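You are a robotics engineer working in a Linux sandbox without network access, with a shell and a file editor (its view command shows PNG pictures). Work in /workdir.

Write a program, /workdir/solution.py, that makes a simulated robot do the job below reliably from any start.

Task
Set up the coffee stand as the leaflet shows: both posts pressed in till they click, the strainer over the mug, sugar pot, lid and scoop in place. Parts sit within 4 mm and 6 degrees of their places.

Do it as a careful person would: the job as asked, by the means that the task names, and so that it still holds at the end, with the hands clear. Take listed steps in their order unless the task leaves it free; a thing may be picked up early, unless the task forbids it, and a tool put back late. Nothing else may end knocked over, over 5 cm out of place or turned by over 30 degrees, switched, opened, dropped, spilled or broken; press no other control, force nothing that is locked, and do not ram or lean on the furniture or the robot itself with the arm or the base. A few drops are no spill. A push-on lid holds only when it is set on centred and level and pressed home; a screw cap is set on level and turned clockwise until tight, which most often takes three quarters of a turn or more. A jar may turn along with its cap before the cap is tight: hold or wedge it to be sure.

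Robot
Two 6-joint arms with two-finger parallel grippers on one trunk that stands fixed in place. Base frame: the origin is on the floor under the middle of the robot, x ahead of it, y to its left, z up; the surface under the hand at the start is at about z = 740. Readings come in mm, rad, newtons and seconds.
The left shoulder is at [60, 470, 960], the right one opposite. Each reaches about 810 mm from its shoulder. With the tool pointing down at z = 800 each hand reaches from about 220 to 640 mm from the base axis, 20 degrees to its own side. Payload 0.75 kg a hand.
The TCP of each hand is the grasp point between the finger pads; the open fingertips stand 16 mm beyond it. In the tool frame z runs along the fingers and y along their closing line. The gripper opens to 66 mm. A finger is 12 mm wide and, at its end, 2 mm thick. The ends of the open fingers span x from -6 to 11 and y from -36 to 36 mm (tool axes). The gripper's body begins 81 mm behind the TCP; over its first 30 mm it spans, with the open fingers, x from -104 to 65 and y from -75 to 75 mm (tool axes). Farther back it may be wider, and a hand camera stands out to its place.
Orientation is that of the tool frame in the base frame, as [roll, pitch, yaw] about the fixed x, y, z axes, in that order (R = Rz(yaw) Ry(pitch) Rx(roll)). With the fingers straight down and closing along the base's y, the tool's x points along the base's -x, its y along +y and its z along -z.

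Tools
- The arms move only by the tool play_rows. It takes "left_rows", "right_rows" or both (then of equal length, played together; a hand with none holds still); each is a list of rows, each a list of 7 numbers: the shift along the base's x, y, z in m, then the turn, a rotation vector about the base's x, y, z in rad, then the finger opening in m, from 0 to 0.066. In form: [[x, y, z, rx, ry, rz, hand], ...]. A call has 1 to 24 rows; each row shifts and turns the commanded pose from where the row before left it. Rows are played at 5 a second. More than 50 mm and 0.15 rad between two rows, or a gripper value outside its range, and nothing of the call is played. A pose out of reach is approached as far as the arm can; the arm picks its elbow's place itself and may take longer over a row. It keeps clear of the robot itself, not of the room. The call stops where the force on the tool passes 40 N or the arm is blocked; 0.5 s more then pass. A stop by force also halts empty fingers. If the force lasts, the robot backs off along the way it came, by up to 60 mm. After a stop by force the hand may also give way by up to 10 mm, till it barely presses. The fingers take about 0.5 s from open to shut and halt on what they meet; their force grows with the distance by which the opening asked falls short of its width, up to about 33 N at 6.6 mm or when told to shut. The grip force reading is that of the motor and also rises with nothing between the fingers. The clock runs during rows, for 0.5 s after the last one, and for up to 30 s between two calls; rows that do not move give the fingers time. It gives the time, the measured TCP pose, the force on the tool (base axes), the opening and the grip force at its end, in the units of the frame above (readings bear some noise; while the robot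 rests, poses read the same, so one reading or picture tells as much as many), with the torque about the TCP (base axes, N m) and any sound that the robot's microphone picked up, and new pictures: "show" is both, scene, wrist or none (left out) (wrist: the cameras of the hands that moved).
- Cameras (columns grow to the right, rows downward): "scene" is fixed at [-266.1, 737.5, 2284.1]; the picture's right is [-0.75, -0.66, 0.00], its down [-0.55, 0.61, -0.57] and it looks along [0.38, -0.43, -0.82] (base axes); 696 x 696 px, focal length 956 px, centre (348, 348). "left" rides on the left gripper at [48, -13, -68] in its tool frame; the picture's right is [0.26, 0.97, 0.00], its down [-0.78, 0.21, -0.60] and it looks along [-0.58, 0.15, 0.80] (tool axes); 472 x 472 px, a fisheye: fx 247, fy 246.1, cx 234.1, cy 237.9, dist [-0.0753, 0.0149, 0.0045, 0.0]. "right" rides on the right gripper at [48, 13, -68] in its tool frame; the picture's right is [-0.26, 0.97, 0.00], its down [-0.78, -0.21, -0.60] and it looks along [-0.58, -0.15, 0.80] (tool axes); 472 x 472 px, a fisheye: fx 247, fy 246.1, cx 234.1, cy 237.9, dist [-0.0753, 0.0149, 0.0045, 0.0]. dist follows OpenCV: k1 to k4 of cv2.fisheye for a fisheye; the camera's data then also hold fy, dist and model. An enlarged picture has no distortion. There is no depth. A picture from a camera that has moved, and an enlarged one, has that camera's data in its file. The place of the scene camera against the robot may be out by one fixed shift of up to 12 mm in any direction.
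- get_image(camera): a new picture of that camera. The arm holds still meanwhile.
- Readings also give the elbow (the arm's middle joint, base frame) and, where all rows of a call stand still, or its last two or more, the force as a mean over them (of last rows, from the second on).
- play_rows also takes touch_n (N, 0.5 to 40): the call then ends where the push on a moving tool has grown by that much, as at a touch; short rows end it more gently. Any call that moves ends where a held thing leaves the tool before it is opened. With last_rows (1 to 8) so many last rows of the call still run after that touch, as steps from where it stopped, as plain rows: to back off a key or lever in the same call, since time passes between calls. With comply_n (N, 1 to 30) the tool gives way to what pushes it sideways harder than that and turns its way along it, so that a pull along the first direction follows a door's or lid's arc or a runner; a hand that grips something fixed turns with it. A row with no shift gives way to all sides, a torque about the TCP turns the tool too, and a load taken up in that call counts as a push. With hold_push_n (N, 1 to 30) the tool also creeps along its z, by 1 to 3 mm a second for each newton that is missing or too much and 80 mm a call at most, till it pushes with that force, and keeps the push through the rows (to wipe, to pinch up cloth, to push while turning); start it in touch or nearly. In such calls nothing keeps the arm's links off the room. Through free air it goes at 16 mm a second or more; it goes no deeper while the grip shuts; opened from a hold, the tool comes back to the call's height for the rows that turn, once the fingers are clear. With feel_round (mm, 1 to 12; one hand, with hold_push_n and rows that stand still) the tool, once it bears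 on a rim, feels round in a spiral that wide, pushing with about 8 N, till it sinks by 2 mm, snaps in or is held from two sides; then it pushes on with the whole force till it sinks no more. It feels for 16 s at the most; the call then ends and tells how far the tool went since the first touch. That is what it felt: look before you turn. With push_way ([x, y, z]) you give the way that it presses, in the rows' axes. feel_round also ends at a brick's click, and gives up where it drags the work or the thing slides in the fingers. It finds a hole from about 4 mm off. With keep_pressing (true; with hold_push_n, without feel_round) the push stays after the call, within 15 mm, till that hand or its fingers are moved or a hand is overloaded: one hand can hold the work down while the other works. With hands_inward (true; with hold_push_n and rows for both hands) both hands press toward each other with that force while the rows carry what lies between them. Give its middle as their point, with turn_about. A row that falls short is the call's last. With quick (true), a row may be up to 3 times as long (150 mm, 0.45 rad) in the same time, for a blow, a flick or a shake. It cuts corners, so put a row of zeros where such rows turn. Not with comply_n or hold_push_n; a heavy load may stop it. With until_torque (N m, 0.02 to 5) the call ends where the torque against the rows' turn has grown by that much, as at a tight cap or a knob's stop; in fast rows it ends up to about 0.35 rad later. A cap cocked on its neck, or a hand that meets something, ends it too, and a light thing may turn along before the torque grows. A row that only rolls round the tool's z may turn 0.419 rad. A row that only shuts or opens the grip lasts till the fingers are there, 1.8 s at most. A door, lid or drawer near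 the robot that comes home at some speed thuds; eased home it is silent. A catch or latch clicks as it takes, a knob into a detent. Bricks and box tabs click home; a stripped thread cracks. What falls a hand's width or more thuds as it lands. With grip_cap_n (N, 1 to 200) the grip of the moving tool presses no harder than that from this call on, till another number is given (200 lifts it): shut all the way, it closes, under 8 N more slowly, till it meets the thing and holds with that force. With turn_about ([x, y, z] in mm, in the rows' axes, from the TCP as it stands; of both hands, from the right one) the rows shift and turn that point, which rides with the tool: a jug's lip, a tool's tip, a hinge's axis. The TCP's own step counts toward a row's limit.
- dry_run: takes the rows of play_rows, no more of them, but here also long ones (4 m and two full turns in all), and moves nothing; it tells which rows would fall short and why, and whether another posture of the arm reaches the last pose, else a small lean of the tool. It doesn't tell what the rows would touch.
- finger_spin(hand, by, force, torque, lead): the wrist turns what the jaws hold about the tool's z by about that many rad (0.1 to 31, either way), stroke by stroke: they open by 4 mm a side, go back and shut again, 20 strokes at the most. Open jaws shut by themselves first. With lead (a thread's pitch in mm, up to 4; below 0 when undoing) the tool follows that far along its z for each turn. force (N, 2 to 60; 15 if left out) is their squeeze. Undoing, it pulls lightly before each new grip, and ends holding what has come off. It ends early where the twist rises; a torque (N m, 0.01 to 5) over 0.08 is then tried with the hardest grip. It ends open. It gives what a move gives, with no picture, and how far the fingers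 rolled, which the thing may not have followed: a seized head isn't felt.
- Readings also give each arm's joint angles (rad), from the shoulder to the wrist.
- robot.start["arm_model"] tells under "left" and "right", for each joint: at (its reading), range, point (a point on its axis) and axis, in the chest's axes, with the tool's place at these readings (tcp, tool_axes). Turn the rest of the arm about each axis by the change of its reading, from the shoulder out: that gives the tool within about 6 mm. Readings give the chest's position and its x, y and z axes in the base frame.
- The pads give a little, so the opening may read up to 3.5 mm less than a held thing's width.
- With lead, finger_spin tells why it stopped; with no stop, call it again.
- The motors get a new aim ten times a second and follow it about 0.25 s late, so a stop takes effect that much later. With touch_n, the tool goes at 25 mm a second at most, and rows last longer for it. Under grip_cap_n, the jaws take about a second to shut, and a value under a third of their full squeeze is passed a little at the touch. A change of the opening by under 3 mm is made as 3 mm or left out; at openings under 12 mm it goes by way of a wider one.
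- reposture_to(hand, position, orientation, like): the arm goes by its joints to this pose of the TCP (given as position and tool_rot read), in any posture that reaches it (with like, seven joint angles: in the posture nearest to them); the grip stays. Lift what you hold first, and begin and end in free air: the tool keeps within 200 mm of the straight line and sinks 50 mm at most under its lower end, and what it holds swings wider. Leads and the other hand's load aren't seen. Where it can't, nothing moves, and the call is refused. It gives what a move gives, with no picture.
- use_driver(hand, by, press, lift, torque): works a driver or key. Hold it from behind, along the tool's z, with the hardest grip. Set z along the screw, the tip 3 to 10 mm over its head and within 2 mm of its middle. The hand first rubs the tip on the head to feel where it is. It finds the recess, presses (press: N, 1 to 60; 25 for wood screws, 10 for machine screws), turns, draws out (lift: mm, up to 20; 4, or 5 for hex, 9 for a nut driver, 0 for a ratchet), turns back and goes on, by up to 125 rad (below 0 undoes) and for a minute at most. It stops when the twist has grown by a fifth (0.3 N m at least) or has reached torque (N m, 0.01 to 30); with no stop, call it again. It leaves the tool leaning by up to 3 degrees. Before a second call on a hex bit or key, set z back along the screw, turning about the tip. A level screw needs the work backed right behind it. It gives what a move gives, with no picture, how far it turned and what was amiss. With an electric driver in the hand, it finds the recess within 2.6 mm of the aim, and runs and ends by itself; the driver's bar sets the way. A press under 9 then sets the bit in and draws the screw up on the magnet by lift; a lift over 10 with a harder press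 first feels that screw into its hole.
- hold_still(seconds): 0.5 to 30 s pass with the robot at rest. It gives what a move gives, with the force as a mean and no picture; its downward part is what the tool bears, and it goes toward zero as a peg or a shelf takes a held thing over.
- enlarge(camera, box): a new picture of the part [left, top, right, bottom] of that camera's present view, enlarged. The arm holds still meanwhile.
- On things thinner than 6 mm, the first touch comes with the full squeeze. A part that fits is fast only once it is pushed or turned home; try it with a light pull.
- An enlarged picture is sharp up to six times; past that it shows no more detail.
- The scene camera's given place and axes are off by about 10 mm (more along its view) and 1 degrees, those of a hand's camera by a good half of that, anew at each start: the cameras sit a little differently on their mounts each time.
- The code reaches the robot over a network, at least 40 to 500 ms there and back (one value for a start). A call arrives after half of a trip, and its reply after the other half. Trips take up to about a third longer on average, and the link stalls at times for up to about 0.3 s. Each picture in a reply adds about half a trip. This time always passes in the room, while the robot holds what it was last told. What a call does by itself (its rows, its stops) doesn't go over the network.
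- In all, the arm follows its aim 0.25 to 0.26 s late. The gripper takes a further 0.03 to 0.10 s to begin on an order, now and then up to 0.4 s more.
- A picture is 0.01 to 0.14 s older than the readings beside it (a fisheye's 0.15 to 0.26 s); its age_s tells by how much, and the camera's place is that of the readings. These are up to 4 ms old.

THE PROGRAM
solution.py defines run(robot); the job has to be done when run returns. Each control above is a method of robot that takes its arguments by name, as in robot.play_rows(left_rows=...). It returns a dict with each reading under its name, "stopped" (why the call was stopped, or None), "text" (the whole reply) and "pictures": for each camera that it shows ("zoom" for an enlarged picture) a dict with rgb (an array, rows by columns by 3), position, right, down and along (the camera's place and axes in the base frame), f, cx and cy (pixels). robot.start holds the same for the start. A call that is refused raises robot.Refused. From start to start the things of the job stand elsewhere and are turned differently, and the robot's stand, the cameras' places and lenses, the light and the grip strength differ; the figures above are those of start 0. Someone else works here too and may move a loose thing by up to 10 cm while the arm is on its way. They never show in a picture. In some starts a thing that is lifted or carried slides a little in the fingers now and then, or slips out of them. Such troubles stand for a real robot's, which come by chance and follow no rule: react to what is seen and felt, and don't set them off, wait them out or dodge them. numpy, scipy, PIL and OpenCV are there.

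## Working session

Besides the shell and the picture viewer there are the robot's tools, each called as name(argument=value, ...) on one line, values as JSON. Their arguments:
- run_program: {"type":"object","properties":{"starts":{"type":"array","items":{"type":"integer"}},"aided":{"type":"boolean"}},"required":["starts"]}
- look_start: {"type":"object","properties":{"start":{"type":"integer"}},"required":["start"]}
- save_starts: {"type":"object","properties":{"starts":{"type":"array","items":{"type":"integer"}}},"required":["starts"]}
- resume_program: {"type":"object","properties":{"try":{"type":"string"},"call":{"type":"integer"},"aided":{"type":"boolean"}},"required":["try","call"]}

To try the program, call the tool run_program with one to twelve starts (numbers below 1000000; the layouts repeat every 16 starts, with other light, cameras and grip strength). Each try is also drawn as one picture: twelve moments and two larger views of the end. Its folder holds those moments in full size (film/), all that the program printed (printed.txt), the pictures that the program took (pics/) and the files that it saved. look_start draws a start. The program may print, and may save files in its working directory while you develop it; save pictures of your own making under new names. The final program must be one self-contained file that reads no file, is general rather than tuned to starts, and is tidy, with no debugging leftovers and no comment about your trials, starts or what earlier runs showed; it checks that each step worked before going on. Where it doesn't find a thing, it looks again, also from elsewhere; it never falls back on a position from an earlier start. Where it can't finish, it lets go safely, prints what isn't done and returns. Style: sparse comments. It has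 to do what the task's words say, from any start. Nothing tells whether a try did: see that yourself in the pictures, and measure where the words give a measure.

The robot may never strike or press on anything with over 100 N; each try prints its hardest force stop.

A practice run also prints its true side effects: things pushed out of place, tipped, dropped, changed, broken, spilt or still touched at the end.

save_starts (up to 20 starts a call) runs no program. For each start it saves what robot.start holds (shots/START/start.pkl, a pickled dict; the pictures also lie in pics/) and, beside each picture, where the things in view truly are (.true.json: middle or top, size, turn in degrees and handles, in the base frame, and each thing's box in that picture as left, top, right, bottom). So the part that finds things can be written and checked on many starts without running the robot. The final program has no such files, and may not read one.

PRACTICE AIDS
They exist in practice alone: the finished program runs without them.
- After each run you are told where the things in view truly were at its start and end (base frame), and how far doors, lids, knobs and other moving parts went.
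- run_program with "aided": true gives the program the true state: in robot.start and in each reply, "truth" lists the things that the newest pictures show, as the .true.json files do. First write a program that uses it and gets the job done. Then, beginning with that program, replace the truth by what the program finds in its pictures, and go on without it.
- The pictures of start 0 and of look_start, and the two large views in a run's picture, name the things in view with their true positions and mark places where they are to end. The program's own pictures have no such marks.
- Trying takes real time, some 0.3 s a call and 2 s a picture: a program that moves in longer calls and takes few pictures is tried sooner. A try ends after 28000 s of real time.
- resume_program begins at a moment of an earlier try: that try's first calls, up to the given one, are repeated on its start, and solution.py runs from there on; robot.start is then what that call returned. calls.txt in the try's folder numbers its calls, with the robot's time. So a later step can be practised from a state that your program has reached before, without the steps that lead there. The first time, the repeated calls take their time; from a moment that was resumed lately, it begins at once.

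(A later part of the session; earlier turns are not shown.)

```bash
cd /workdir && cat src/g_plan.py; cat dev/final.py dev/dbg.py
```

```text
# ---------------------------------------------------------------- grips

LEANS = np.array([0, 10, 20, 28, 35, 41, 46, 51, -10, -20, -28, -35, -41, -46, -51]) * DEG
ALL_LEANS = np.r_[LEANS, np.array([62, 75, 90, 110, 130, -62, -75, -90, -110, -130]) * DEG]
HAND_CORNERS = np.vstack([list(itertools.product(*limits.T)) for limits in HAND_BOXES])
HAND_PROBES = np.array([(x, y, -72) for x in (-26, 26) for y in range(-77, 78, 22)] + [(x, y, -93) for y in (-24, 0, 24)
                       for x in (-50, -72, -94, -116)] + [(x, y, -68) for x in (45, 67) for y in (-25, 0, 25)], np.float32)


class Grip:
    """The tool's pose in a part's frame, the width there, the opening to come with, and the way back till clear.

    With dip the hand aims that much lower, so that the fingertips rest on the table."""

    def __init__(self, G, width, opening, cost, standoff, dip=0):
        self.G, self.width, self.opening, self.cost, self.standoff, self.dip = G, width, opening, cost, standoff, dip


def pinches(kind, centre, closing, down, width, depth, cost=0.0, leans=LEANS, spare=8.0, askew=0, dip=0):
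    """Grips across width whose fingertips reach depth past the centre, the tool leaning about the closing line.

    With askew there are also grips tipped sideways by that many degrees, which right the part as they shut.
    With dip it is the fingertips' lowest corner that comes beside the centre."""
    grips, opening, centre = [], min(OPEN, width + 2 * spare), np.array(centre, float)
    for lean, flip in itertools.product(leans, (1, -1)):
        y, z = flip * closing, rotv(closing * lean) @ down
        reach = min(TIP, (depth - 5 * abs(math.sin(lean))) / max(math.cos(lean), 1e-3))
        G = pose(np.array([np.cross(y, z), y, z]).T, centre + z * (reach - TIP) - 2 * np.cross(y, z))
        G = shifted(G, 1.5 * dip * (z - down * math.cos(lean)))
        P = apply(inv(G), kind.cloud)
        free = finger_gap(np.vstack([P, P + 12 * Z]), opening).min() > 2 and finger_gap(P, width).min() > -2.5
        if reach > -1 and free and body_gap(P).min() > 8:
            lane = (np.abs(P[:, 0]) < 25) & (np.abs(P[:, 1]) < opening / 2 + 15)
            standoff = max(30.0, TIP + 14 - P[lane, 2].min())
            grips.append(Grip(G, width, opening, cost, standoff, dip))
            for tip in (askew, -askew) if askew and abs(lean) < 0.85 else ():
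                swing = pose(rotv(np.cross(closing, down) * tip * DEG), centre - 1.5 * down) @ pose(p=-centre)
                grips.append(Grip(swing @ G, width, opening, cost + 2.5, standoff))
    return grips


def around(degrees):
    return rot_z(degrees * DEG)[:, 0]


@functools.lru_cache(None)
def grips_of(kind, astray=False):
    pinch, sets = functools.partial(pinches, kind), []
    if kind is MUG:
        sets = [pinch(42 * Z, around(a), -Z, 55.5, 15, abs(a) / 150, ALL_LEANS) for a in range(-60, 61, 15)]
        sets += [pinch(26.6 * around(a) + 50 * Z, around(a), -Z, 3, 7, 2, spare=7) for a in range(-45, 226, 15)]
    elif kind is POT:
        sets = [pinch(33 * Z, X, -Z, 49, 14, 0, ALL_LEANS, askew=10), pinch((23.4, 0, 41), X, -Z, 2.5, 7, 2, spare=7)]
    elif kind is LID:
        sets = [pinch(21 * Z, X, -Z, 15.8, 6, 0, ALL_LEANS, 7, 14)]
    elif kind is POST:
        sets = [pinch(z * Z, X, -Z, 17.2, 16, cost, ALL_LEANS) for z, cost in ((116, 0), (132, 0.3))]
        sets += [pinch(z * Z, X, Y, 17.2, 8, 0.8) for z in (80, 115)]
    elif kind is SCOOP:
        rolls = ((0, 5.2, 7), (12, 4.6, 5), (-12, 4.6, 5), (22, 3.7, 4.5), (-22, 3.7, 4.5), (32, 2.6, 4), (-32, 2.6, 4))
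        sets = [pinch(z * Z, around(a + b), around(a + b + 90), 12, depth, abs(z - 45) / 60 + (a / 18) ** 2, spare=spare)
                for z in (12, 32, 45, 58) for a, depth, spare in rolls for b in (0, 180)]
        sets += [pinch(50 * Z, around(a + b), around(a + b + 90), 12, 7, 0.3, leans=np.array([0, 20, 35, 46, 56, -20, -35, -46, -56]) * DEG)
                 for a in range(45, 136, 15) for b in (0, 180)]
        sets += [pinch((0, -4, 89), X, -Z, 30, 12, 0.3, LEANS[np.abs(LEANS) < 0.75])]
        for grip in sets[-1]:
            if abs(apply(grip.G, CAMERAS["left"][:3, 3])[1] + 4) < 40:  # the bowl would hide the foot from the camera
                grip.cost += 4
        sets += [pinch(89 * Z, rot_y(a * DEG)[:, 0], side * Y, 30, 5.2, cost, spare=7, dip=dip)
                 for a in (0, 20, -20, 40, -40, 55, -55) for side, cost, dip in ((1, 1.5, 0), (-1, 6, 3))]
    elif kind is YOKE:
        sets = [pinch(33.3 * around(a) + 6 * Z, around(a), -Z, 11.5, 4, 0.2 + abs(a - 90) / 60) for a in (90, 65, 115, 50, 130)]
        sets += [pinch((x, 0, 6), Y, -Z, 32, 4, (x - 50) / 50) for x in (54, 66)] + [pinch((51.8, 0, 6), X, -Z, 48.5, 4, 0.3)]
    elif kind is STRAINER:
        sets = [pinch((0, -62, 5.3), rot_y(a * DEG)[:, 0], -rot_y(a * DEG)[:, 2], 11.9, 12, abs(a) / 40, ALL_LEANS)
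                for a in (0, 15, -15, 30, -30, 45, -45)]
    return sum(sets, []) + (rescue_grips(kind) if astray else [])


def rescue_grips(kind):
    """Further grips, for a part that has fallen."""
    pinch, sets, leans = functools.partial(pinches, kind), [], np.r_[LEANS, 58 * DEG, -58 * DEG]
    if kind is MUG:
        sets = [pinch(14 * Z, around(a), Z, 55, 15, 1 + abs(a) / 150) for a in range(-45, 46, 15)]
    elif kind is POT:
        sets = [pinch(13 * Z, X, Z, 48.5, 14, 1)]
    elif kind is LID:
        sets = [pinch(6.9 * Z, X, -tipped(136), 50, 11, 1, leans)]
    elif kind is POST:
        sets = [pinch(z * Z, X, Y, 17.2, 4.5, 1.2 + abs(z - 95) / 40, spare=6) for z in (50, 75, 100, 132)]
    elif kind is SCOOP:
        sets = [pinch(z * Z, around(a), around(a + 90), 12, 4.5, 2, spare=5) for z in (20, 45) for a in range(0, 360, 20)]
    elif kind is STRAINER:
        sets = [pinch((0, -64, 5.3), rot_y(a * DEG)[:, 0], -rot_y(a * DEG)[:, 2], 11.9, 5, 1 + abs(math.sin(a * DEG)), leans, 6)
                for a in (0, 40, -40, 55, -55, 68, -68, 80, -80, 160, -160, 180)]
    return sum(sets, [])


@functools.lru_cache(None)
def pin_grips():
    """Grips on a post's pin with the fingertips just over its shoulder."""
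    return pinches(POST, (SHOULDER + 6) * Z, X, -Z, 9.8, 5, -1.5)


def symmetries(kind):
    count = kind.fold or 36
    return np.array([pose(rot_z(2 * PI * k / count)) for k in range(count)])


# ---------------------------------------------------------------- room to move

LEVELS = 0, 800, 825, 855, 890, 930, 970, 1010, 1060, 1120, 1180
DETOURS = 0, 0.15, -0.15, 0.3, -0.3, 0.5, -0.5


def headroom(tools, opening):
    """How high the fingertips and the rest of the hand stay over the table."""
    up, height = tools[..., 2, :3], tools[..., 2, 3] - TABLE_Z
    tips = np.minimum(7.9 * up[..., 0], -2.2 * up[..., 0]) - np.abs(up[..., 1]) * (opening / 2 + 1) + TIP * up[..., 2]
    return height + tips, height + (up @ HAND_CORNERS.T).min(-1)


def strain(arm, tools):
    """What these tool poses cost the arm; inf where it cannot work."""
    q = arm.solve(tools)
    cost = ((np.maximum(1.05 - q[..., 2], 0) / 0.36) ** 2 + 0.15 * q[..., 3] ** 2 + 1.6 * (1 + tools[..., 2, 2])
            + (np.maximum(0.75 - q[..., 4], 0) / 0.4) ** 2 + (np.maximum(np.abs(q[..., 5]) - 2.2, 0) / 0.6) ** 2
            + (np.maximum(q[..., 4] - 1.85, 0) / 0.3) ** 2)
    return np.where(within(q, np.array([0.1, 0.05, 0.14, 0.2, 0.07, 0.17])), cost, np.inf)


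class Room:
    """The obstacles as points."""

    def __init__(self, points):
        self.points, self.tree = points, cKDTree(points)

    def heights(self):
        heights = np.full((256, 400), TABLE_Z - 9, np.float32)
        np.maximum.at(heights, self.cells(self.points), self.points[:, 2])
        return cv2.dilate(heights, cv2.getStructuringElement(cv2.MORPH_CROSS, (3, 3)))

    @staticmethod
    def cells(P):
        return np.clip(P[..., 0] / 4, 0, 255).astype(int), np.clip(P[..., 1] / 4 + 200, 0, 399).astype(int)

    def blocked(self, tools):
        """A quick test of many tool poses for those whose hand is plainly in something."""
        P = HAND_PROBES @ tools[:, :3, :3].transpose(0, 2, 1) + tools[:, None, :3, 3]
        return (P[..., 2] < self.heights[self.cells(P)] + 6).any(1)

    def hand_gap(self, arm, q, opening):
        """The least room left around the fingers and, with an allowance, around the hand and forearm."""
        _, joints, T = arm.frames(q + arm.offsets)
        P = apply(inv(T), self.points[self.tree.query_ball_point(apply(T, -90 * Z), 175)])
        gap = min(40.0, finger_gap(P, opening).min(), body_gap(P).min() - 7) if len(P) else 40.0
        forearm = np.linspace(joints[2], joints[3], 10)
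        return min(gap, self.tree.query(forearm, distance_upper_bound=100)[0].min() - 38)

    def gap(self, arm, q, opening, load=None):
        """The same in travel, where the table and the load count too."""
        T = arm.tool_at(q)
        gap = min(self.hand_gap(arm, q, opening), *headroom(T, opening))
        if load is not None:
            P = apply(T, load)
            gap = min(gap, self.tree.query(P, distance_upper_bound=40)[0].min(), P[:, 2].min() - TABLE_Z)
        return gap


def find_way(world, arm, goal):
    """The lowest free joint path to goal: up, across and down. A load goes round things rather than over, and stays upright."""
    room, held = world.room(), arm.held
    load = apply(held.T, held.kind.cloud[::len(held.kind.cloud) // 250 + 1]) if held else None
    opening = arm.opening if held else max(arm.opening, arm.grip)
    A, B = arm.tool, arm.tool_at(goal)
    count = math.ceil(max(np.abs(goal - arm.q) * [600, 600, 500, 200, 200, 130]) / 16) + 2
    joints = np.linspace(arm.q, goal, count)
    across = np.array([arm.tool_at(q) for q in joints])
    wrists = across[:, :3, 3] - HAND * across[:, :3, 2]
    upright = held and max(tilt_of(A @ held.T), tilt_of(B @ held.T)) < 0.3
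    if upright:
        ups = np.linspace((A @ held.T)[:3, 2], (B @ held.T)[:3, 2], count)
        across = np.array([pose(turn_between((T @ held.T)[:3, 2], unit(up)) @ T[:3, :3]) for T, up in zip(across, ups)])
    ends = [room.gap(arm, q, opening, load) for q in (arm.q, goal)]
    bow = np.outer(np.sin(np.linspace(0, PI, count)), np.cross(Z, B[:3, 3] - A[:3, 3]))
    best = (-np.inf, None)
    for level, detour in itertools.product(LEVELS, DETOURS if held and norm(bow[count // 2]) > 80 else (0,)):
        heights = np.linspace(max(A[2, 3], level), max(B[2, 3], level), count)
        if level and level < min(A[2, 3], B[2, 3]):
            continue
        up, down = np.arange(A[2, 3], heights[0] - 1, 15), np.arange(B[2, 3], heights[-1] - 1, 15)[::-1]
        k = np.r_[[0] * len(up), np.arange(count), [count - 1] * len(down)].astype(int)
        T, W = across[k], wrists[k] + detour * bow[k] - arm.shoulder
        W[:, 2] = np.r_[up, heights, down] - HAND * T[:, 2, 2] - arm.shoulder[2]
        W[:, :2] *= np.minimum(1, np.sqrt(np.maximum(599 ** 2 - W[:, 2] ** 2, 1)) / np.hypot(W[:, 0], W[:, 1]))[:, None]
        T[:, :3, 3] = arm.shoulder + W + HAND * T[:, :3, 2]
        path = arm.solve(T)
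        path[:, 3:] = joints[k, 3:] + wrap(path[:, 3:] - joints[k, 3:])
        path = np.clip(path, np.minimum(LOW, arm.q), np.maximum(HIGH, arm.q))
        if np.isnan(path).any() or np.abs(np.diff(path, axis=0)).max() > 0.6:
            continue
        gaps = np.array([room.gap(arm, q, opening, load) for q in path])
        first, last = len(up), len(up) + count - 1
        run = np.arange(len(path)) * min(5.0, 0.3 * (norm(B[:3, 3] - A[:3, 3]) + 100 * norm(between(A, B)[3:])) / count)
        need = np.minimum(20, np.minimum(min(gaps[first], 20) + run - run[first], min(gaps[last], 20) + run[last] - run)) - 3
        need[:first + 1], need[last:] = min(ends[0], 9) - 3, min(ends[1], 9) - 3
        spare = (gaps - need).min()
        if spare >= 0:
            return path[1:]
        if spare > best[0] and gaps[first + 1:last].min(initial=9) > 4:
            best = spare, path[1:]
    if best[0] < -9:
        raise Setback("no free way for the %s arm" % arm.side)
    return best[1]


# ---------------------------------------------------------------- routes

REGRIP = 3.0


class Spot:
    """A place for a part, given in its support's frame; depth is how far the part sinks into it."""

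    def __init__(self, seat, support=None, depth=0.0, toll=0.0, clicks=False, rest=None):
        self.seat, self.support, self.depth, self.toll, self.clicks, self.rest = seat, support, depth, toll, clicks, rest

    @property
    def T(self):
        return self.support.T @ self.seat if self.support else self.seat

    @property
    def lift(self):
        return self.depth + (14 if self.depth else 24)

    @property
    def play(self):
        return 0.3 if self.clicks else 1.5

    @property
    def exit(self):
        return self.lift * Z

    @property
    def guides(self):
        """The things by which the spot is aimed at."""
        return [thing for thing in (self.support.support, self.support) if thing] if self.support else []

    def turns(self, toll):
        return [Spot(self.seat @ pose(rot_z(a * DEG)), self.support, self.depth, toll) for a in range(15, 360, 15)]

    def settled(self, T):
        """Where a part at about T comes to rest here: level and at the spot's height."""
        T = inv(self.T) @ T
        return self.T @ flat_pose(*np.clip(T[:2, 3], -self.play, self.play), 0, yaw_of(T))

    def holds(self, thing, mm=3.5, degrees=5.5):
        if thing.holder or any(known.T is None for known in (thing, *self.guides)):
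            return False
        T, fold = inv(self.T) @ thing.T, thing.kind.fold
        twist = abs(wrap(yaw_of(T) * fold)) / max(1, fold)
        return norm(T[:3, 3]) < mm and tilt_of(T) < 5 * DEG and twist < degrees * DEG


class Bridge(Spot):
    """The yoke's place, on the shoulders of the two posts as they stand."""

    def __init__(self, base, posts):
        super().__init__(np.eye(4), base, 14.0)
        self.posts = posts

    @property
    def T(self):
        a, b = (apply(post.T, (SHOULDER + 8) * Z) for post in self.posts)
        return flat_pose(*((a + b) / 2 - 8 * Z), math.atan2(b[1] - a[1], b[0] - a[0]))

    @property
    def guides(self):
        return [self.support] + self.posts


class Cradle(Spot):
    """The strainer's place: in the yoke's ring, facing the same way as the base."""

    def __init__(self, base, yoke):
        super().__init__(pose(p=YOKE_TOP * Z), yoke, SOCK)
        self.base = base

    @property
    def T(self):
        return flat_pose(*super().T[:3, 3], yaw_of(self.base.T))

    @property
    def guides(self):
        return [self.base, self.support]


class Stroke(Spot):
    """A place behind a thing for the foot of a held post, which from there draws the thing along by pull."""

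    def __init__(self, thing, foot, pull, toll):
        super().__init__(inv(thing.T) @ pose(p=foot), thing, toll=toll)
        self.pull = pull

    @property
    def T(self):
        return pose(p=(*super().T[:2, 3], TABLE_Z + 3.5))

    @property
    def exit(self):
        return self.pull


def strokes(world, thing):
    """Ways to rake a thing to where a hand can take it."""
    room, cloud, grips = world.room(thing), thing.cloud, grips_of(thing.kind, thing.astray)
    ground, centre, pulls = cKDTree(room.points[:, :2]), cloud.mean(0), []
    for way in map(around, range(0, 360, 15)):
        lane = cloud[np.abs((cloud - centre) @ np.cross(Z, way)) < 12]
        foot = centre + way * (((lane - centre) @ way).min() - 17)
        askew = thing.kind in (SCOOP, POST) and abs(way @ thing.T[:3, 2]) > 0.45
        for length in range(15, 130, 15):
            swept = np.vstack([cloud + way * length, foot - 8 * way, foot + way * length])
            if askew or ground.query(swept[:, :2])[0].min() < 12:
                break
            pulls.append((foot, way, length))
    if not pulls:
        return []
    spots = [Spot(shifted(thing.T, way * length)) for _, way, length in pulls]
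    tools = np.array([s.T for s in spots])[:, None, None] @ symmetries(thing.kind)[:, None] @ np.array([g.G for g in grips])
    costs = grip_costs(world, room, spots, tools, grips).min((0, 2, 3))
    return [Stroke(thing, foot, way * (length + 6), max(costs[k - 1:k + 1]) + length / 40)
            for k, (foot, way, length) in enumerate(pulls) if length > 15 and np.isfinite(costs[k - 1:k + 1]).all()]


def table_spots(world, thing, room, rests):
    """Free places on the table, at several yaws, where the thing can be left in one of these ways."""
    kind = thing.kind
    if not rests:
        return []
    grid = np.array(list(itertools.product(range(270, 640, 25), range(-330, 440, 25))), float)
    free = cKDTree(room.points[:, :2]).query(grid)[0] - norm(np.ptp(kind.hull @ rests[0][:2, :3].T, axis=0)) / 2.3
    reach = np.array([np.linalg.norm(grid - arm.shoulder[:2], axis=1) for arm in world.arms])
    merit = np.where(free > 18, np.minimum(free, 60), -np.inf)
    places = []
    for far in (reach.max(0), reach.max(0), reach.max(0), np.maximum(reach[0], 430), np.maximum(reach[1], 430)):
        score = merit - 0.5 * far - 0.05 * np.linalg.norm(grid - thing.middle[:2], axis=1)
        if np.isfinite(score.max()):
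            places.append(grid[score.argmax()])
            merit[np.linalg.norm(grid - places[-1], axis=1) < 80] = -np.inf
    spots = []
    for place, rest in itertools.product(places[::len(rests) // 8 + 1], rests):
        upset = not any(rest is proper for proper in kind.rests)
        for yaw in kind.yaws(rest, 30):
            T = flat_pose(*place, 0, yaw) @ rest
            T = shifted(T, np.r_[place - apply(T, kind.mid)[:2], 0])
            spots.append(Spot(T, toll=2.0 * upset, rest=None if upset else rest))
    return spots


def grip_costs(world, room, spots, tools, grips, held=False):
    """For each arm, spot, symmetry and grip: the cost of coming, gripping and lifting there.

    If the thing is held, that is the last grip, and may be opened a little over the table."""
    width, standoff, price = np.array([((g.opening + g.width) / 2, g.standoff, g.cost) for g in grips]).T
    tips, body = headroom(tools, width)
    if held:
        short = np.clip(-tips[..., -1], 0, 9)
        tips[..., -1] += short
        body[..., -1] += short
    cost = np.full((2, *tips.shape), np.inf, np.float32)
    n, s, k = np.nonzero((tips > -1) & (body > 11) & (tools[..., 2, 2] < 0.1))
    poses = np.repeat(tools[None, n, s, k], 3, 0)
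    poses[1, :, :3, 3] -= poses[1, :, :3, 2] * standoff[k, None]
    poses[2, :, :3, 3] += np.array([spot.exit for spot in spots])[n]
    for a, arm in enumerate(world.arms):
        i = np.flatnonzero(np.linalg.norm(poses[0, :, :3, 3] - HAND * poses[0, :, :3, 2] - arm.shoulder, axis=1) < 600)
        i = i[~room.blocked(poses[0, i]) & ~room.blocked(poses[1, i])]
        cost[a, n[i], s[i], k[i]] = strain(arm, poses[:, i]).max(0)
    return cost + (price / 2 + 0.06 * np.maximum(22 - body, 0)).astype(np.float32)


class Leg:
    """One carry: an arm takes a part at the tool pose pick and leaves it at spot, with the tool at drop.

    The cost and the stances (arm, joints, opening) are those of the whole route that it begins."""

    def __init__(self, arm, grip, pick, spot, drop, cost, stances):
        self.arm, self.grip, self.pick, self.spot, self.drop = arm, grip, pick, spot, drop
        self.cost, self.stances = cost, stances

    def passes(self, points):
        room = Room(points)
        return all(room.hand_gap(*stance) > 6 for stance in self.stances)


def find_route(world, room, thing, goals, stops, shunned, grips=None, least_gap=2.5):
    """The first leg of the cheapest chain of carries that brings the thing to a goal, with new grips at stops."""
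    grips = list(grips or grips_of(thing.kind, thing.astray))
    count = len(grips)
    if thing.holder:
        grips.append(Grip(inv(thing.T), thing.grip.width, thing.grip.opening, 0, thing.grip.standoff))
    spots = [Spot(thing.pose, None, thing.depth)] + goals + stops
    tools = np.array([s.T for s in spots])[:, None, None] @ symmetries(thing.kind)[:, None] @ np.array([g.G for g in grips])
    cost = grip_costs(world, room, spots, tools, grips, bool(thing.holder))
    for arm, T in shunned:
        cost[world.arms.index(arm)] += 3 * (np.abs(tools - T) < [0.2, 0.2, 0.2, 25]).all((-1, -2))
    checked = {}
    if thing.holder:
        held = world.arms.index(thing.holder), 0, 0, count
        cost[:, 0] = np.inf
        cost[held], checked[held] = 0, []
    least, tolls = cost.min(2), np.array([s.toll for s in spots], np.float32)
    used = np.flatnonzero(np.isfinite(least).sum(1).max(0) > 1)
    fresh = np.where(used == count, np.inf, 0).astype(np.float32)
    for _ in range(600 if len(used) else 0):
        table = least[:, :, used]
        values = [np.where((np.arange(len(spots)) - 1) % len(spots) < len(goals), tolls, np.inf)]
        for _ in range(3 if stops else 0):
            onward = (table + values[-1][:, None]).min(1, keepdims=True) + fresh
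            values.append(np.minimum(values[-1], (table + onward).min((0, 2)) + tolls + REGRIP))
            values[-1][0] = np.inf
        chain, node, total = [], 0, None
        while not 0 < node <= len(goals):
            arrive = table + values.pop()[:, None]
            options = table[:, node] + arrive.min(1) + (fresh if node else 0)
            a, k = np.unravel_index(options.argmin(), options.shape)
            if not np.isfinite(options[a, k]):
                return None
            total, after = total or float(options[a, k]), arrive[a, :, k].argmin()
            chain += [(a, n, cost[a, n, :, used[k]].argmin(), used[k]) for n in (node, after)]
            node = after
        if all(index in checked for index in chain):
            start, end = chain[:2]
            leg = Leg(world.arms[start[0]], grips[start[3]], tools[start[1:]], spots[end[1]], tools[end[1:]], total,
                      sum((checked[index] for index in chain), []))
            leg.gap = least_gap  # dbg
            return leg
        for index in set(chain) - set(checked):
            a, n, _, k = index
            arm, T, grip = world.arms[a], tools[index[1:]], grips[k]
            poses = [shifted(T, -T[:3, 2] * grip.standoff * part) for part in (0, 0.5, 1)] + [shifted(T, spots[n].exit)]
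            checked[index] = [(arm, q, grip.opening) for q in arm.solve(np.array(poses))]
            gap = min(room.hand_gap(*stance) for stance in checked[index])
            cost[index] += 0.15 * max(12 - gap, 0) if gap > least_gap else np.inf
            least[a, n, k] = cost[a, n, :, k].min()
    return None
import sys,glob,pickle,os,re,math,numpy as np
N={'stand base':'base','coffee scoop':'scoop','enamel mug':'mug','sugar pot':'pot','sugar pot lid':'lid','ring yoke':'yoke','flannel strainer':'strainer','turned post':'post'}
NOM=dict(mug=(-35,0,786,(0,-10),360),pot=(80,-18,781,(0,0),0),lid=(80,-18,811,(0,0),0),scoop=(85,36,800,(0,0),360),yoke=(-35,0,900,(0,0),180),strainer=(-35,0,883,(0,-24),360))
def R(a): a=math.radians(a); return np.array([[math.cos(a),-math.sin(a)],[math.sin(a),math.cos(a)]])
def judge(tr):
    b=tr['base'][0]; o=[]; ok=True
    for n in ('mug','pot','lid','scoop','post','yoke','strainer'):
        if n not in tr: o.append(n+' ?'); ok=False; continue
        for c,yaw in tr[n]:
            if n=='post':
                p=R(-b[1])@(np.array(c[:2])-b[0][:2]); e=min((p-(x,0) for x in(-93,23)),key=np.linalg.norm); dz=c[2]-829; dy=0
            else:
                x,y,z,off,f=NOM[n]; e=R(-b[1])@(np.array(c[:2])-R(yaw)@off-b[0][:2])-(x,y); dz=c[2]-z; dy=(yaw-b[1]+f/2)%f-f/2 if f else 0
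            bad=np.linalg.norm(e)>4 or abs(dz)>(0.6 if n=='post' else 2) or abs(dy)>6; ok&=not bad
            o.append(f'{n[:5]} {np.linalg.norm(e):.1f}'+(f'[{e[0]:.1f} {e[1]:.1f}]' if n=='strainer' else '')+(f'z{dz:+.0f}' if dz else '')+(f'@{dy:+.0f}' if abs(dy)>1 else '')+'!!'*bool(bad))
    return ('OK  ' if ok else 'BAD ')+' '.join(o)
if __name__=='__main__':
  for pat in sys.argv[1:]:
    for r in sorted(glob.glob(f'/workdir/runs/{pat}*')):
        if not os.path.exists(r+'/dbg.pkl'): continue
        tr={}
        for n,k,rep,p in pickle.load(open(r+'/dbg.pkl','rb'))['replies']:
            new={}
            for t in rep.get('truth') or []:
                if t['name'] in N: new.setdefault(N[t['name']],[]).append((t['centre'],t['yaw']))
            if len(new.get('post',[0,0]))<2: del new['post']
            tr.update(new)
        if 'base' in tr: print(r.split('/')[-1],judge(tr))


# ======== debugging wrapper
import pickle, time as _time, traceback
np.set_printoptions(suppress=True, linewidth=250, precision=1)
_S = dict(clock=0.0, calls=0, snaps=[], truth={}, pic=None, replies=[])
_NAMES={'stand base':'base','coffee scoop':'scoop','enamel mug':'mug','sugar pot':'pot','sugar pot lid':'lid','ring yoke':'yoke','flannel strainer':'strainer','turned post':'post','strainer beaker':'beaker','yoke rest':'rest','peg block':'block'}
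def note(*a):
    line = ' '.join((f'{x:.1f}' if isinstance(x, float) else str(x)).replace('\n', ' | ') for x in a)
    with open('log.txt', 'a') as f: f.write(f"{_S['clock']:6.1f} #{_S['calls']} {line}\n")
    if line.startswith('====='): print(f"{_S['clock']:.0f}", line[6:], end='; ')
class _Robot:
    def __init__(s, r): s._r = r; s.start = r.start; s.Refused = r.Refused
    def __getattr__(s, n):
        f = getattr(s._r, n)
        def g(**k):
            try: rep = f(**k)
            except Exception as e:
                note('REFUSED', n, e); raise
            if _S['calls'] > globals().get('MAXCALLS', 1100): raise RuntimeError('too many calls')
            _S['calls'] += 1; _S['clock'] = rep.get('clock', _S['clock'])
            if rep.get('truth'): _S['truth'] = rep['truth']
            if rep.get('stopped'): note('STOP', n, rep['stopped'])
            for l in rep['text'].split('\n'):
                if any(x in l for x in ('sound', 'heard', 'thud', 'click', 'reach')): note('TEXT', l[:200])
            _S['replies'].append((n, k, {a: b for a, b in rep.items() if a != 'pictures'}, {c: {a: b for a, b in p.items() if a != 'rgb'} for c, p in (rep.get('pictures') or {}).items()}))
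            return rep
        return g
_view_init = View.__init__
def _vi(s, p, a):
    _view_init(s, p, a); s.call = _S['calls']; s.truth = _S['truth']
View.__init__ = _vi
def _state(w):
    return dict(P=w.P.astype(np.float32), arms=[(a.offsets.copy(), a.camera.copy(), a.white, a.q.copy(), a.opening, a.grip) for a in w.arms],
                things={t.name: (t.T, t.rest, t.holder and t.holder.side, t.support and t.support.name, t.seat, t.depth) for t in w.things})
def _err(view, t):
    c = [x for x in view.truth if _NAMES.get(x['name']) == t.name.split('_')[0]]
    if not c or t.T is None: return ''
    m = apply(t.pose, {'mug': (0, -10, 28), 'strainer': (0, -24, -24)}.get(t.name, t.kind.mid)); x = min(c, key=lambda x: norm(m - x['centre']))
    return f"err{m - x['centre']} true{x['centre']} yaw{x['yaw']:.0f}/{yaw_of(t.pose) / DEG:.0f} tilt{x['tilt']}/{tilt_of(t.pose) / DEG:.0f}"
_sight = World.sight
def _si(w, view, t, *a, **k):
    st = _state(w); A = inv(view.arm.tool_at(view.q)) @ t.T if not t.holder else t.T
    r = _sight(w, view, t, *a, **k)
    B = inv(view.arm.tool_at(view.q)) @ t.T if not t.holder else t.T; d = between(A, B); R = view.tool[:3, :3]
    _S['snaps'].append((view.call, t.name, view.arm.side, view.q, view.opening, view.f, view.centre, st, t.fit.T, r))
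    note(f"   see {t.name}{'*' * bool(t.holder)} p{view.call} {r} q{t.fit.quality:.2f} c{t.fit.cover:.0f} d{R @ d[:3]}{R @ d[3:] / DEG}", _err(view, t))
    return r
World.sight = _si
_consider = Inquiry.consider
def _co(q, views, close):
    t0 = _time.process_time(); t = q.thing
    _S.setdefault('inq', []).append(dict(name=t.name, state=_state(q.world), close=close, guess=q.guess, last=t.last and t.last.T, truth=views[0].truth,
        spots=[(s.T, s.support.name, s.depth) for s in q.spots], views=[(v.call, v.arm.side, v.q, v.opening, v.f, v.centre) for v in views]))
    r = _consider(q, views, close)
    tr = [(x['centre'], x['tilt']) for x in views[0].truth if _NAMES.get(x['name']) == t.name.split('_')[0]]
    note(f"  INQ{len(_S['inq']) - 1} {t.name} {'close' if close else 'wide'} p{views[0].call}", *[f"{m:.2f}{np.round(v, 2).tolist()}{apply(g[0], t.kind.mid).round()}t{tilt_of(g[0]) / DEG:.0f}" for m, v, g in q.results[:2]], 'true', tr, f'[{_time.process_time() - t0:.0f}s]')
    return r
Inquiry.consider = _co
def _wrap(cls, name, fmt):
    f = getattr(cls, name)
    def g(*a, **k):
        t = _time.process_time(); r = f(*a, **k); note(fmt(r, *a, **k), f'[{_time.process_time() - t:.1f}s]'); return r
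    setattr(cls, name, g)
_wrap(World, 'find', lambda r, w, t, *a, **k: f"  find {t.name} {r}")
_wrap(Job, 'plan', lambda r, j, t, *a, **k: f"PLAN {t.name} " + ('none' if not r else f"{r.arm.side} cost{r.cost:.1f} w{r.grip.width} gc{r.grip.cost:.1f} lean{math.acos(-r.pick[2, 2]) / DEG:.0f}>{math.acos(-r.drop[2, 2]) / DEG:.0f} to {r.spot.support and r.spot.support.name}{r.spot.T[:3, 3]}"))
for _n in ('make_room', 'rake', 'open_route'): _wrap(Job, _n, lambda r, j, t, _n=_n: f'REMEDY {_n} {t.name} {r}')
_wrap(Arm, 'settle', lambda r, a, T, p=(0, 0, 0), *x, **k: f"  settle {apply(T, p) - apply(a.tool, p)}{between(a.tool, T)[3:] / DEG} f{a.force}")
_wrap(Arm, 'set_grip', lambda r, a, o, *x, **k: f"  grip {o} -> {a.opening:.1f} f{a.force}")
_run = run
def run(robot):
    _S['start'] = {a: ({c: {x: y for x, y in p.items() if x != 'rgb'} for c, p in b.items()} if a == 'pictures' else b) for a, b in robot.start.items()}
    try: _run(_Robot(robot))
    except Exception: note(traceback.format_exc()); print(traceback.format_exc()[-600:])
    finally: pickle.dump(_S, open('dbg.pkl', 'wb'))
```

```bash
cd /workdir && python3 dev/final.py 018 019 022; cat dev/ev.sh; W=150 sh dev/ev.sh 022_start93 022_start91 022_start88 | head -120
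```

```text
018_start48 OK  mug 0.4 pot 0.4 lid 1.4 scoop 1.1 post 1.0 post 1.3 yoke 0.6 strai 3.5[0.2 3.5]
018_start53 OK  mug 0.5 pot 1.2 lid 1.9 scoop 1.1 post 0.6 post 0.5 yoke 1.1 strai 1.6[-0.7 1.4]
018_start54 OK  mug 1.3 pot 1.6 lid 1.6 scoop 0.3 post 0.2 post 0.4 yoke 0.6 strai 2.0[1.7 -1.0]
018_start55 BAD mug 1.1 pot 0.2 lid 1.2 scoop 0.7 post 0.8 post 0.4 yoke 262.4z-154@+81!! strai 266.5[229.1 -136.1]z-127@-69!!
018_start57 OK  mug 1.1 pot 0.3 lid 0.3 scoop 0.7 post 0.5 post 0.6 yoke 0.5 strai 2.5[-0.7 -2.4]
018_start58 OK  mug 1.1 pot 0.5 lid 1.5 scoop 1.4 post 0.7 post 0.6 yoke 1.2 strai 2.8[-2.8 -0.0]
018_start59 OK  mug 0.3 pot 2.1 lid 2.1 scoop 0.6 post 0.7 post 0.1 yoke 1.0 strai 1.7[-1.5 0.8]
018_start61 OK  mug 0.5 pot 1.1 lid 1.6 scoop 0.5 post 0.2 post 0.2 yoke 1.0 strai 2.4[2.3 -0.7]
019_start65 OK  mug 0.7 pot 1.8 lid 0.8 scoop 1.2 post 0.6 post 0.9 yoke 0.4 strai 2.1[-1.8 1.0]
019_start66 OK  mug 0.9 pot 1.6 lid 1.6 scoop 0.9 post 1.0 post 0.9 yoke 1.0 strai 1.8[-1.7 -0.6]
019_start67 OK  mug 0.8 pot 1.7 lid 1.9 scoop 0.9 post 0.7 post 0.4 yoke 1.0 strai 0.9[0.9 0.3]
019_start68 OK  mug 1.0 pot 1.1 lid 2.1 scoop 0.6 post 0.4 post 0.9 yoke 1.5 strai 2.1[-2.1 0.1]@+2
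019_start70 BAD mug 0.2 pot 0.3 lid 1.3 scoop 1.6@+169!! post 0.7 post 1.2 yoke 0.4 strai 2.8[-2.7 0.8]
019_start71 OK  mug 1.7 pot 2.0 lid 2.7 scoop 1.0 post 0.5 post 0.2 yoke 0.4 strai 1.5[-1.5 -0.2]
019_start72 OK  mug 0.7 pot 0.5 lid 1.7 scoop 1.0 post 0.2 post 0.5 yoke 0.3 strai 1.7[0.9 1.5]
019_start74 OK  mug 1.0 pot 0.6 lid 1.6 scoop 1.1 post 0.7 post 1.0 yoke 0.6 strai 2.2[0.1 2.2]
019_start76 OK  mug 0.7 pot 2.0 lid 1.6 scoop 1.3 post 0.4 post 1.1 yoke 0.4 strai 3.0[2.0 2.2]
019_start77 OK  mug 0.5 pot 2.2 lid 3.2 scoop 1.5 post 0.2 post 0.2 yoke 0.2 strai 2.6[-1.7 -2.0]
019_start78 OK  mug 1.4 pot 1.5 lid 1.5 scoop 0.6 post 0.5 post 0.7 yoke 0.8 strai 0.3[0.2 0.2]
019_start79 OK  mug 0.5 pot 1.8 lid 2.7 scoop 0.8 post 0.6 post 1.0 yoke 0.2 strai 1.9[0.3 -1.9]
022_start126 OK  mug 0.6 pot 1.7 lid 1.7 scoop 0.8 post 0.5 post 0.3 yoke 0.8 strai 1.2[-0.6 1.0]
022_start142 OK  mug 1.1@+2 pot 1.8 lid 2.3 scoop 0.8 post 0.5 post 0.7 yoke 0.8 strai 3.6[3.5 0.9]
022_start80 OK  mug 0.9 pot 0.9 lid 0.3 scoop 0.5 post 0.7 post 1.1 yoke 1.4 strai 2.7[-2.1 1.7]
022_start82 OK  mug 0.7 pot 1.1 lid 0.7 scoop 0.9 post 0.5 post 0.5 yoke 0.2 strai 1.5[-0.4 1.5]
022_start85 OK  mug 1.1 pot 0.8 lid 1.8 scoop 0.6 post 0.8 post 0.2 yoke 0.8 strai 2.8[-0.2 2.8]
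022_start86 OK  mug 0.5 pot 1.0 lid 1.0 scoop 0.9 post 0.2 post 1.0 yoke 0.6 strai 0.7[0.4 -0.5]
022_start88 OK  mug 0.5 pot 2.4 lid 2.7 scoop 0.6 post 0.3 post 1.2 yoke 0.5 strai 2.4[2.2 -0.8]
022_start89 OK  mug 1.1 pot 1.1 lid 1.1 scoop 0.4 post 0.5 post 0.9 yoke 1.1 strai 3.2[-3.1 -1.0]
022_start91 OK  mug 0.3 pot 1.9 lid 2.9 scoop 0.5 post 1.3 post 0.1 yoke 0.1 strai 0.5[-0.4 -0.1]
022_start93 OK  mug 0.5 pot 1.2 lid 2.2 scoop 0.9 post 0.2 post 0.9 yoke 0.2 strai 2.3[-0.9 2.1]
for r in $*; do echo == $r; grep -E "DROP|=====|SETBACK|REMEDY.*True|INQ.*close|drawn|REFUSED|Trace|Error|left the tool" runs/$r/log.txt | sed 's/array(//g; s/  */ /g; s/\. / /g; s/\.,/,/g; s/\.\]/]/g; s/\[ /[/g; s/\.0,/,/g; s/\.0\]/]/g; s/ is not where it was/ gone/' | cut -c1-${W:-175}; done
== 022_start93
 121.9 #56 ===== mug
 237.7 #117 ===== pot
 344.9 #171 ===== lid
 344.9 #171 REMEDY open_route scoop True [29.2s]
 584.9 #262 SETBACK the left arm stopped: stopped in row 2 (left hand): the force on the tool changed by as much as was asked; the commanded pose now 
 591.7 #263 SETBACK the left arm stopped: out of reach
 624.9 #277 SETBACK the left arm cannot reach that far
 764.6 #350 ===== scoop
 824.7 #381 ===== post_b
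 878.0 #410 ===== post_a
 956.1 #451 ===== yoke
1107.8 #526 ===== strainer
== 022_start91
 127.5 #55 ===== mug
 254.1 #112 ===== pot
 377.8 #167 ===== lid
 441.4 #197 ===== scoop
 509.8 #228 ===== post_b
 578.5 #259 ===== post_a
 647.9 #292 ===== yoke
 827.1 #370 ===== strainer
== 022_start88
 137.9 #59 ===== mug
 194.0 #87 ===== pot
 256.6 #117 ===== lid
 256.6 #117 REMEDY open_route scoop True [1.0s]
 333.8 #141 drawn [-68.5 65.7 1.4] 4.8 [6.7 -4.1 -4.1]
 388.1 #163 REMEDY rake scoop True [13.9s]
 388.1 #163 REMEDY open_route scoop True [15.7s]
 523.6 #218 ===== scoop
 610.6 #258 ===== post_b
 670.7 #287 ===== post_a
 736.1 #319 ===== yoke
 892.5 #392 ===== strainer
```

```bash
cd /workdir && python3 dev/log.py 022_start93 500 700 1 | cut -c1-200 | head -90; cat dev/log.py
```

```text
 501.2 #222 see block p222 True q0.90 c63 d[2.9 -2.4 -0.2][0.1 -0.1 1.7] err[3.3 -2.7 -0.1] true[578.0, 419.0, 751.0] yaw-82/98 tilt0/0 
 501.2 #222 seen [0.6 -0.9 1.2 -0.3 -0.3 -1.8] 
 503.8 #223 grip 26 -> 26.4 f[0.4 0.1 -0.9] 
 507.0 #225 sides 0.96/87 0.66/85 
 507.0 #225 see scoop p225 True q0.96 c89 d[-0.2 0 -2.4][0 0.1 0.4] err[3.2 -3 0.9] true[587.0, 359.0, 797.0] yaw142/142 tilt0/0 
 507.0 #225 PLAN scoop left cost7.5 w30 gc0.3 lean10>10 to base[597.9 274.7 749.6] [1.8s] 
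 518.0 #228 see block p228 True q0.86 c66 d[4 -1.9 2][-0.4 -0.4 -0.3] err[4.1 -2.5 -0] true[578.0, 419.0, 751.0] yaw-82/98 tilt0/0 
 518.0 #229 sides 0.93/37 0.22/30 
 522.7 #231 sides 0.95/85 0.43/136 
 526.8 #233 sides 0.94/123 0.42/157 
 530.2 #234 at [-1.2 0.9 -0.9] [-0.8 0.1 1.8] 
 532.2 #235 grip 0 -> 27.8 f[0.5 0 4.1] 
 534.9 #237 PLAN scoop left cost7.0 w30 gc0.0 lean10>10 to base[597.7 274.6 749.7] [2.3s] 
 547.6 #243 stair 7.7 [1.6 -1] 
 549.6 #244 stair -0.0 [-1.3 0.4] 
 552.1 #246 stair 3.1 [1.5 1] 
 554.4 #247 entry -3.2 [0.6 -0.2] [-1.2 0.4 2.7] 
 556.9 #248 down -0.4 [12.2 -4.5 -0.7] 
 558.2 #250 seen [-0.9 -0.2 -0.1 0.1 0.3 0.3] 
 561.2 #251 grip 46.0 -> 45.8 f[-4.9 2.1 -0.9] 
 564.3 #253 sides 0.99/50 0.38/68 
 564.3 #253 PLAN scoop left cost2.6 w30 gc0.3 lean41>41 to base[624.5 95.4 747.9] [0.1s] 
 573.7 #256 see base p256 True q0.97 c157 d[0.3 -1.5 2.1][-0.1 -0.1 0.1] err[2 -2.3 0.4] true[591.0, 184.0, 752.0] yaw-93/-93 tilt0/0 
 573.7 #256 see strainer p256 True q0.96 c39 d[-2 0 0.4][0 -0.1 -0.2] err[2.5 -1 0.4] true[522.0, -63.0, 796.0] yaw3/3 tilt0/0 
 573.7 #257 sides 0.98/117 0.78/124 
 577.4 #259 sides 0.97/159 0.68/171 
 580.6 #260 STOP play_rows stopped in row 2 (left hand): the force on the tool changed by as much as was asked; the commanded pose now lies on the row's line, as far along as the tool got 
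 582.1 #261 grip 46.0 -> 45.8 f[-6.4 0.1 -0.3] 
 584.9 #262 SETBACK the left arm stopped: stopped in row 2 (left hand): the force on the tool changed by as much as was asked; the commanded pose now lies on the row's line, as far along as 
 584.9 #262 PLAN scoop left cost3.7 w30 gc1.5 lean39>39 to base[625.4 95.7 747.7] [1.7s] 
 591.7 #263 TEXT left hand out of reach, approached as far as the arm can: row 21 (row 21: the arm is stretched; short by 3.0 mm and 0.122 rad) 
 591.7 #263 SETBACK the left arm stopped: out of reach 
 591.7 #263 PLAN scoop left cost5.6 w30 gc0.3 lean41>41 to base[625.4 95.7 747.7] [2.1s] 
 600.7 #267 sides 0.97/120 0.74/130 
 604.5 #269 sides 0.98/146 0.74/152 
 623.4 #276 STOP play_rows stopped in row 3 (left hand): the force on the tool changed by as much as was asked; the commanded pose now lies on the row's line, as far along as the tool got 
 624.9 #277 grip 46.0 -> 45.8 f[1.1 -0.4 0.9] 
 624.9 #277 SETBACK the left arm cannot reach that far 
 624.9 #277 PLAN scoop left cost6.0 w30 gc0.3 lean10>10 to block[590.6 357.4 747.6] [2.6s] 
 630.7 #280 sides 0.94/103 0.39/93 
 634.6 #282 sides 0.97/232 0.58/196 
 651.1 #290 sides 0.93/234 0.54/190 
 658.4 #293 at [-0.5 0.8 -0.8] [-7.6 2.3 1.1] 
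 660.4 #294 grip 0 -> 27.1 f[4.5 -0.7 5.7] 
 663.1 #296 see scoop* p296 True q0.83 c238 d[-2.8 1.5 0.3][0.9 1.8 -0.5] err[2.5 -1.9 0.5] true[598.0, 275.0, 832.0] yaw162/162 tilt1/2 
 663.1 #296 PLAN scoop left cost4.9 w30 gc0.0 lean10>11 to block[590.6 357.4 747.6] [1.6s] 
 674.8 #299 see block p299 True q0.98 c80 d[-0.3 2.3 0.8][0.3 0 0.1] err[4.2 -1.8 0] true[578.0, 419.0, 751.0] yaw-82/98 tilt0/0 
 683.3 #304 stair 6.6 [-0.2 1.4] 
 685.4 #305 stair 2.6 [0.1 1] 
 688.2 #307 entry -5.2 [-0.8 -0.8] [-8.2 2.5 0.7] 
 690.8 #308 down 1.1 [10.8 -3.2 -1.3] 
 692.0 #310 see block p310 True q0.90 c126 d[-2.4 -0.9 -1][-0.1 -0.4 -1.5] err[4.5 -2.7 -0.4] true[575.0, 420.0, 751.0] yaw-83/97 tilt0/0 
 692.0 #310 seen [-1.1 1 1.7 0.4 1.2 1.7] 
 694.6 #311 grip 46.0 -> 46.0 f[1 -0.3 -1] 
 697.8 #313 sides 0.97/55 0.69/45 
 697.8 #313 see scoop p313 True q0.96 c57 d[-0.2 -0.2 -1.5][0.3 -0.2 -0.1] err[3.9 -3.1 1.7] true[581.0, 361.0, 797.0] yaw-37/-37 tilt0/0 
 697.8 #313 PLAN scoop left cost1.4 w30 gc0.3 lean41>41 to base[625.7 95.2 747.5] [0.2s] 
import sys,re,glob
run=glob.glob(f'/workdir/runs/*{sys.argv[1]}')[-1]; t0=float(sys.argv[2]) if len(sys.argv)>2 else 0; t1=float(sys.argv[3]) if len(sys.argv)>3 else 1e9; lvl=int(sys.argv[4]) if len(sys.argv)>4 else 1
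first=None
for l in open(run+'/log.txt'):
    try: t=float(l.split()[0])
    except: print(l[:200].rstrip()); continue
    if not t0<=t<=t1: continue
    l=re.sub(r'\s+',' ',l).replace('[ ','[').replace(' ]',']').replace('-0. ','0 ').replace('. ',' ').replace('.]',']').replace(' [0.0s]','')
    if ' see ' in l:
        if lvl==0 or ' None q0.00' in l: continue
        m=re.search(r' d\[(.*?)\]\[(.*?)\]',l); d=[abs(float(x)) for x in m[1].split()]; a=[abs(float(x)) for x in m[2].split()]
        if lvl==1 and ('#26 ' in l or ' None ' in l or (' True ' in l and max(d)<1.5 and max(a[:2])<1.5)): continue
    if lvl<2 and (' settle ' in l or '#26 ' in l): continue
    print(l[:190])
```

```bash
cd /workdir && python3 dev/log.py 022_start142 0 2000 2 | awk '/===== yoke/{f=1} f' | cut -c1-220 | tail -45
```

```text
 670.9 #344 settle [-1.4 1.5 0.3][-0.1 0.2 0.3] f[1.1 1.5 2.2] 
 670.9 #345 see strainer* p345 True q0.84 c105 d[-0.2 -1.3 -0.7][-0.4 2.7 -0.6] err[-2 1.2 1.1] true[412.0, 132.0, 909.0] yaw-13/-13 tilt1/3 
 670.9 #345 see base p345 True q0.98 c12 d[-0.2 0 -0.4][0 0 0] err[-0.8 2.2 -0.2] true[449.0, 150.0, 752.0] yaw-12/-12 tilt0/0 
 670.9 #345 see yoke p345 True q0.93 c119 d[-0.4 -0.1 0.8][0.9 0.2 0.7] err[-0.5 1.5 0.6] true[415.0, 158.0, 900.0] yaw-12/169 tilt0/1 
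 673.8 #346 stair 5.8 [-0.5 0.1] 
 675.6 #347 stair 4.1 [-0.4 0.5] 
 675.6 #348 see strainer* p348 True q0.84 c99 d[0.1 0 -0][0 0.1 -0.1] err[-2.1 1.4 1.2] true[410.0, 135.0, 906.0] yaw-13/-12 tilt1/3 
 675.6 #348 see base p348 None q1.00 c11 d[0 0 -0][0 -0.1 -0] err[-1 2.1 0] true[449.0, 150.0, 752.0] yaw-12/-12 tilt0/0 
 675.6 #348 see yoke p348 True q0.92 c102 d[0 0 0.2][0.1 -0.2 -0.2] err[-0.6 1.4 0.7] true[415.0, 158.0, 900.0] yaw-12/169 tilt0/1 
 678.7 #349 entry -4.4 [1.8 -0.1] [-5.2 -9.4 -1.1] 
 681.4 #350 down 2.6 [6.1 9.1 0.3] 
 684.5 #353 see strainer* p353 True q0.67 c123 d[-0.1 -0.1 0.5][0.4 -0.2 -0] err[-1.5 1.7 0] true[414.0, 135.0, 885.0] yaw-13/-12 tilt5/1 
 684.5 #353 see yoke p353 True q0.98 c20 d[-0.1 0 -0.5][-0.6 -0.3 -0.1] err[-0.7 1.5 0.3] true[415.0, 158.0, 900.0] yaw-12/169 tilt0/0 
 684.5 #353 seen [3 0.2 3.5 1 -0.9 -0.4] 
 687.1 #354 grip 27.9 -> 28.3 f[0.6 1.4 -0.4] 
 690.4 #356 see base p356 True q0.93 c40 d[-0.3 0 -0][0 0 -0.1] err[-1.3 2.2 -0.1] true[449.0, 150.0, 752.0] yaw-12/-12 tilt0/0 
 690.4 #356 see yoke p356 True q0.97 c69 d[0.8 -0.2 -0.3][0.2 0.2 0.3] err[-0.2 1.5 0] true[415.0, 158.0, 900.0] yaw-12/169 tilt0/0 
 690.4 #356 see strainer p356 True q0.77 c212 d[1.7 0.6 1][0 0.1 0.1] err[0.1 3.1 -0.2] true[413.0, 134.0, 883.0] yaw-13/-12 tilt0/0 
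 690.4 #356 PLAN strainer left cost0.0 w11.9 gc0.0 lean0>0 to yoke[414.9 159.5 905.9] 
 701.6 #360 see base p360 True q0.90 c64 d[0.3 1.5 0.8][0.2 -0.2 0.4] err[-1.3 2.4 0.2] true[449.0, 150.0, 752.0] yaw-12/-12 tilt0/0 
 701.6 #360 see rest p360 True q0.99 c53 d[-0.6 -1 -1.2][-0.1 0.1 -0] err[-1.6 2.4 -0.4] true[465.0, 400.0, 746.0] yaw-90/90 tilt0/0 
 701.6 #360 see mug p360 False q0.36 c38 d[0 0 0][0 -0.1 0] err[-1.4 2.6 0.4] true[414.0, 148.0, 786.0] yaw-10/-9 tilt0/0 
 701.6 #360 see lid p360 True q0.96 c29 d[-0.1 -0.6 -0.2][-0.1 0 -0] err[-0.8 3.6 0.5] true[525.0, 114.0, 811.0] yaw-19/38 tilt0/0 
 701.6 #360 see scoop p360 True q0.93 c13 d[0.1 -0.3 -0.1][0 0.1 -0.6] err[-0.6 2.8 0.5] true[539.0, 167.0, 800.0] yaw-13/-13 tilt0/0 
 701.6 #360 see post_a p360 True q0.92 c15 d[0.1 -0.3 -0][0 -0.1 -0] err[-0.6 2.9 0.4] true[471.0, 145.0, 829.0] yaw-123/-12 tilt0/0 
 701.6 #360 see post_b p360 None q0.63 c4 d[0 0 0][0 0 -0] err[-1.1 1.8 0.2] true[358.0, 170.0, 829.0] yaw-122/-12 tilt0/0 
 701.6 #360 see yoke p360 True q0.93 c44 d[-0.1 0.6 -0.4][-0.6 0.1 -1.2] err[-0.6 2.7 0.2] true[415.0, 158.0, 900.0] yaw-12/168 tilt0/0 
 701.6 #361 see strainer p361 True q0.96 c201 d[-0.7 -1.4 0][-0.1 -0.2 0.6] err[-1.1 2.8 0.2] true[413.0, 134.0, 883.0] yaw-13/-12 tilt0/1 
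 701.6 #361 SETBACK the strainer is in its place after all 
 701.6 #361 ===== strainer 
 708.5 #363 see base p363 True q1.00 c70 d[0.5 -0.7 -0.1][-0.1 0.1 -0.2] err[-0.9 2.9 -0] true[449.0, 150.0, 752.0] yaw-12/-12 tilt0/0 
 708.5 #363 see lid p363 True q0.96 c28 d[-0.1 0.1 0][0 0 0] err[-0.5 3.2 -0.1] true[525.0, 114.0, 811.0] yaw-19/38 tilt0/0 
 708.5 #363 see scoop p363 True q0.77 c20 d[0 0.5 0][-0.1 -0.1 0.2] err[-0.3 2.8 -0.2] true[539.0, 167.0, 800.0] yaw-13/-13 tilt0/0 
 708.5 #363 see post_a p363 None q0.96 c6 d[0 0 0][0 0 0] err[-0.1 2.8 -0] true[471.0, 145.0, 829.0] yaw-123/-12 tilt0/0 
 708.5 #363 see post_b p363 None q0.95 c5 d[0 0 -0][0 0 0] err[-0.6 2.1 0.1] true[358.0, 170.0, 829.0] yaw-122/-12 tilt0/0 
 708.5 #363 see yoke p363 True q0.92 c95 d[-0.4 -0.2 -0.1][0 -0.4 0.2] err[-0.3 2.4 0.1] true[415.0, 158.0, 900.0] yaw-12/168 tilt0/0 
 708.5 #363 see strainer p363 True q0.98 c140 d[-0.1 -0.3 -0.4][0.2 0.6 0.2] err[-1 2.3 -0.7] true[413.0, 134.0, 883.0] yaw-13/-12 tilt0/0 
 718.8 #367 see base p367 True q0.89 c108 d[1.7 -0.7 -0.2][0.1 0 0.1] err[-0.4 2.9 -0.2] true[449.0, 150.0, 752.0] yaw-12/-12 tilt0/0 
 718.8 #367 see mug p367 True q0.75 c85 d[-0.3 0.2 0.2][-0.3 -0.1 -0.1] err[-0.8 2.8 0.1] true[414.0, 148.0, 786.0] yaw-10/-10 tilt0/0 
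 718.8 #367 see lid p367 True q0.96 c44 d[-0.2 0.4 -0.1][0 0 0] err[-0.1 3.8 -0.2] true[525.0, 114.0, 811.0] yaw-19/38 tilt0/0 
 718.8 #367 see scoop p367 True q0.82 c24 d[-0.2 0.4 -0][-0.2 0 -0.1] err[0 3.7 -0.3] true[539.0, 167.0, 800.0] yaw-13/-12 tilt0/0 
 718.8 #367 see post_a p367 True q0.75 c13 d[-0.2 0.3 0.1][-0.1 0 0] err[0.2 3.3 -0.1] true[471.0, 145.0, 829.0] yaw-123/-12 tilt0/0 
 718.8 #367 see post_b p367 True q0.99 c28 d[-0.7 0.2 0.2][0 -0.1 -0] err[-0.9 2.1 0] true[358.0, 170.0, 829.0] yaw-122/-12 tilt0/0 
 718.8 #367 see yoke p367 True q0.99 c38 d[-0.5 0.6 0][0 0.1 0] err[-0.5 2.8 0.2] true[415.0, 158.0, 900.0] yaw-12/168 tilt0/0 
 718.8 #367 see strainer p367 None q0.69 c8 d[-1.1 0.2 -0.2][0.3 -0.3 -0] err[-2.1 3 -1] true[413.0, 134.0, 883.0] yaw-13/-12 tilt0/0 
```

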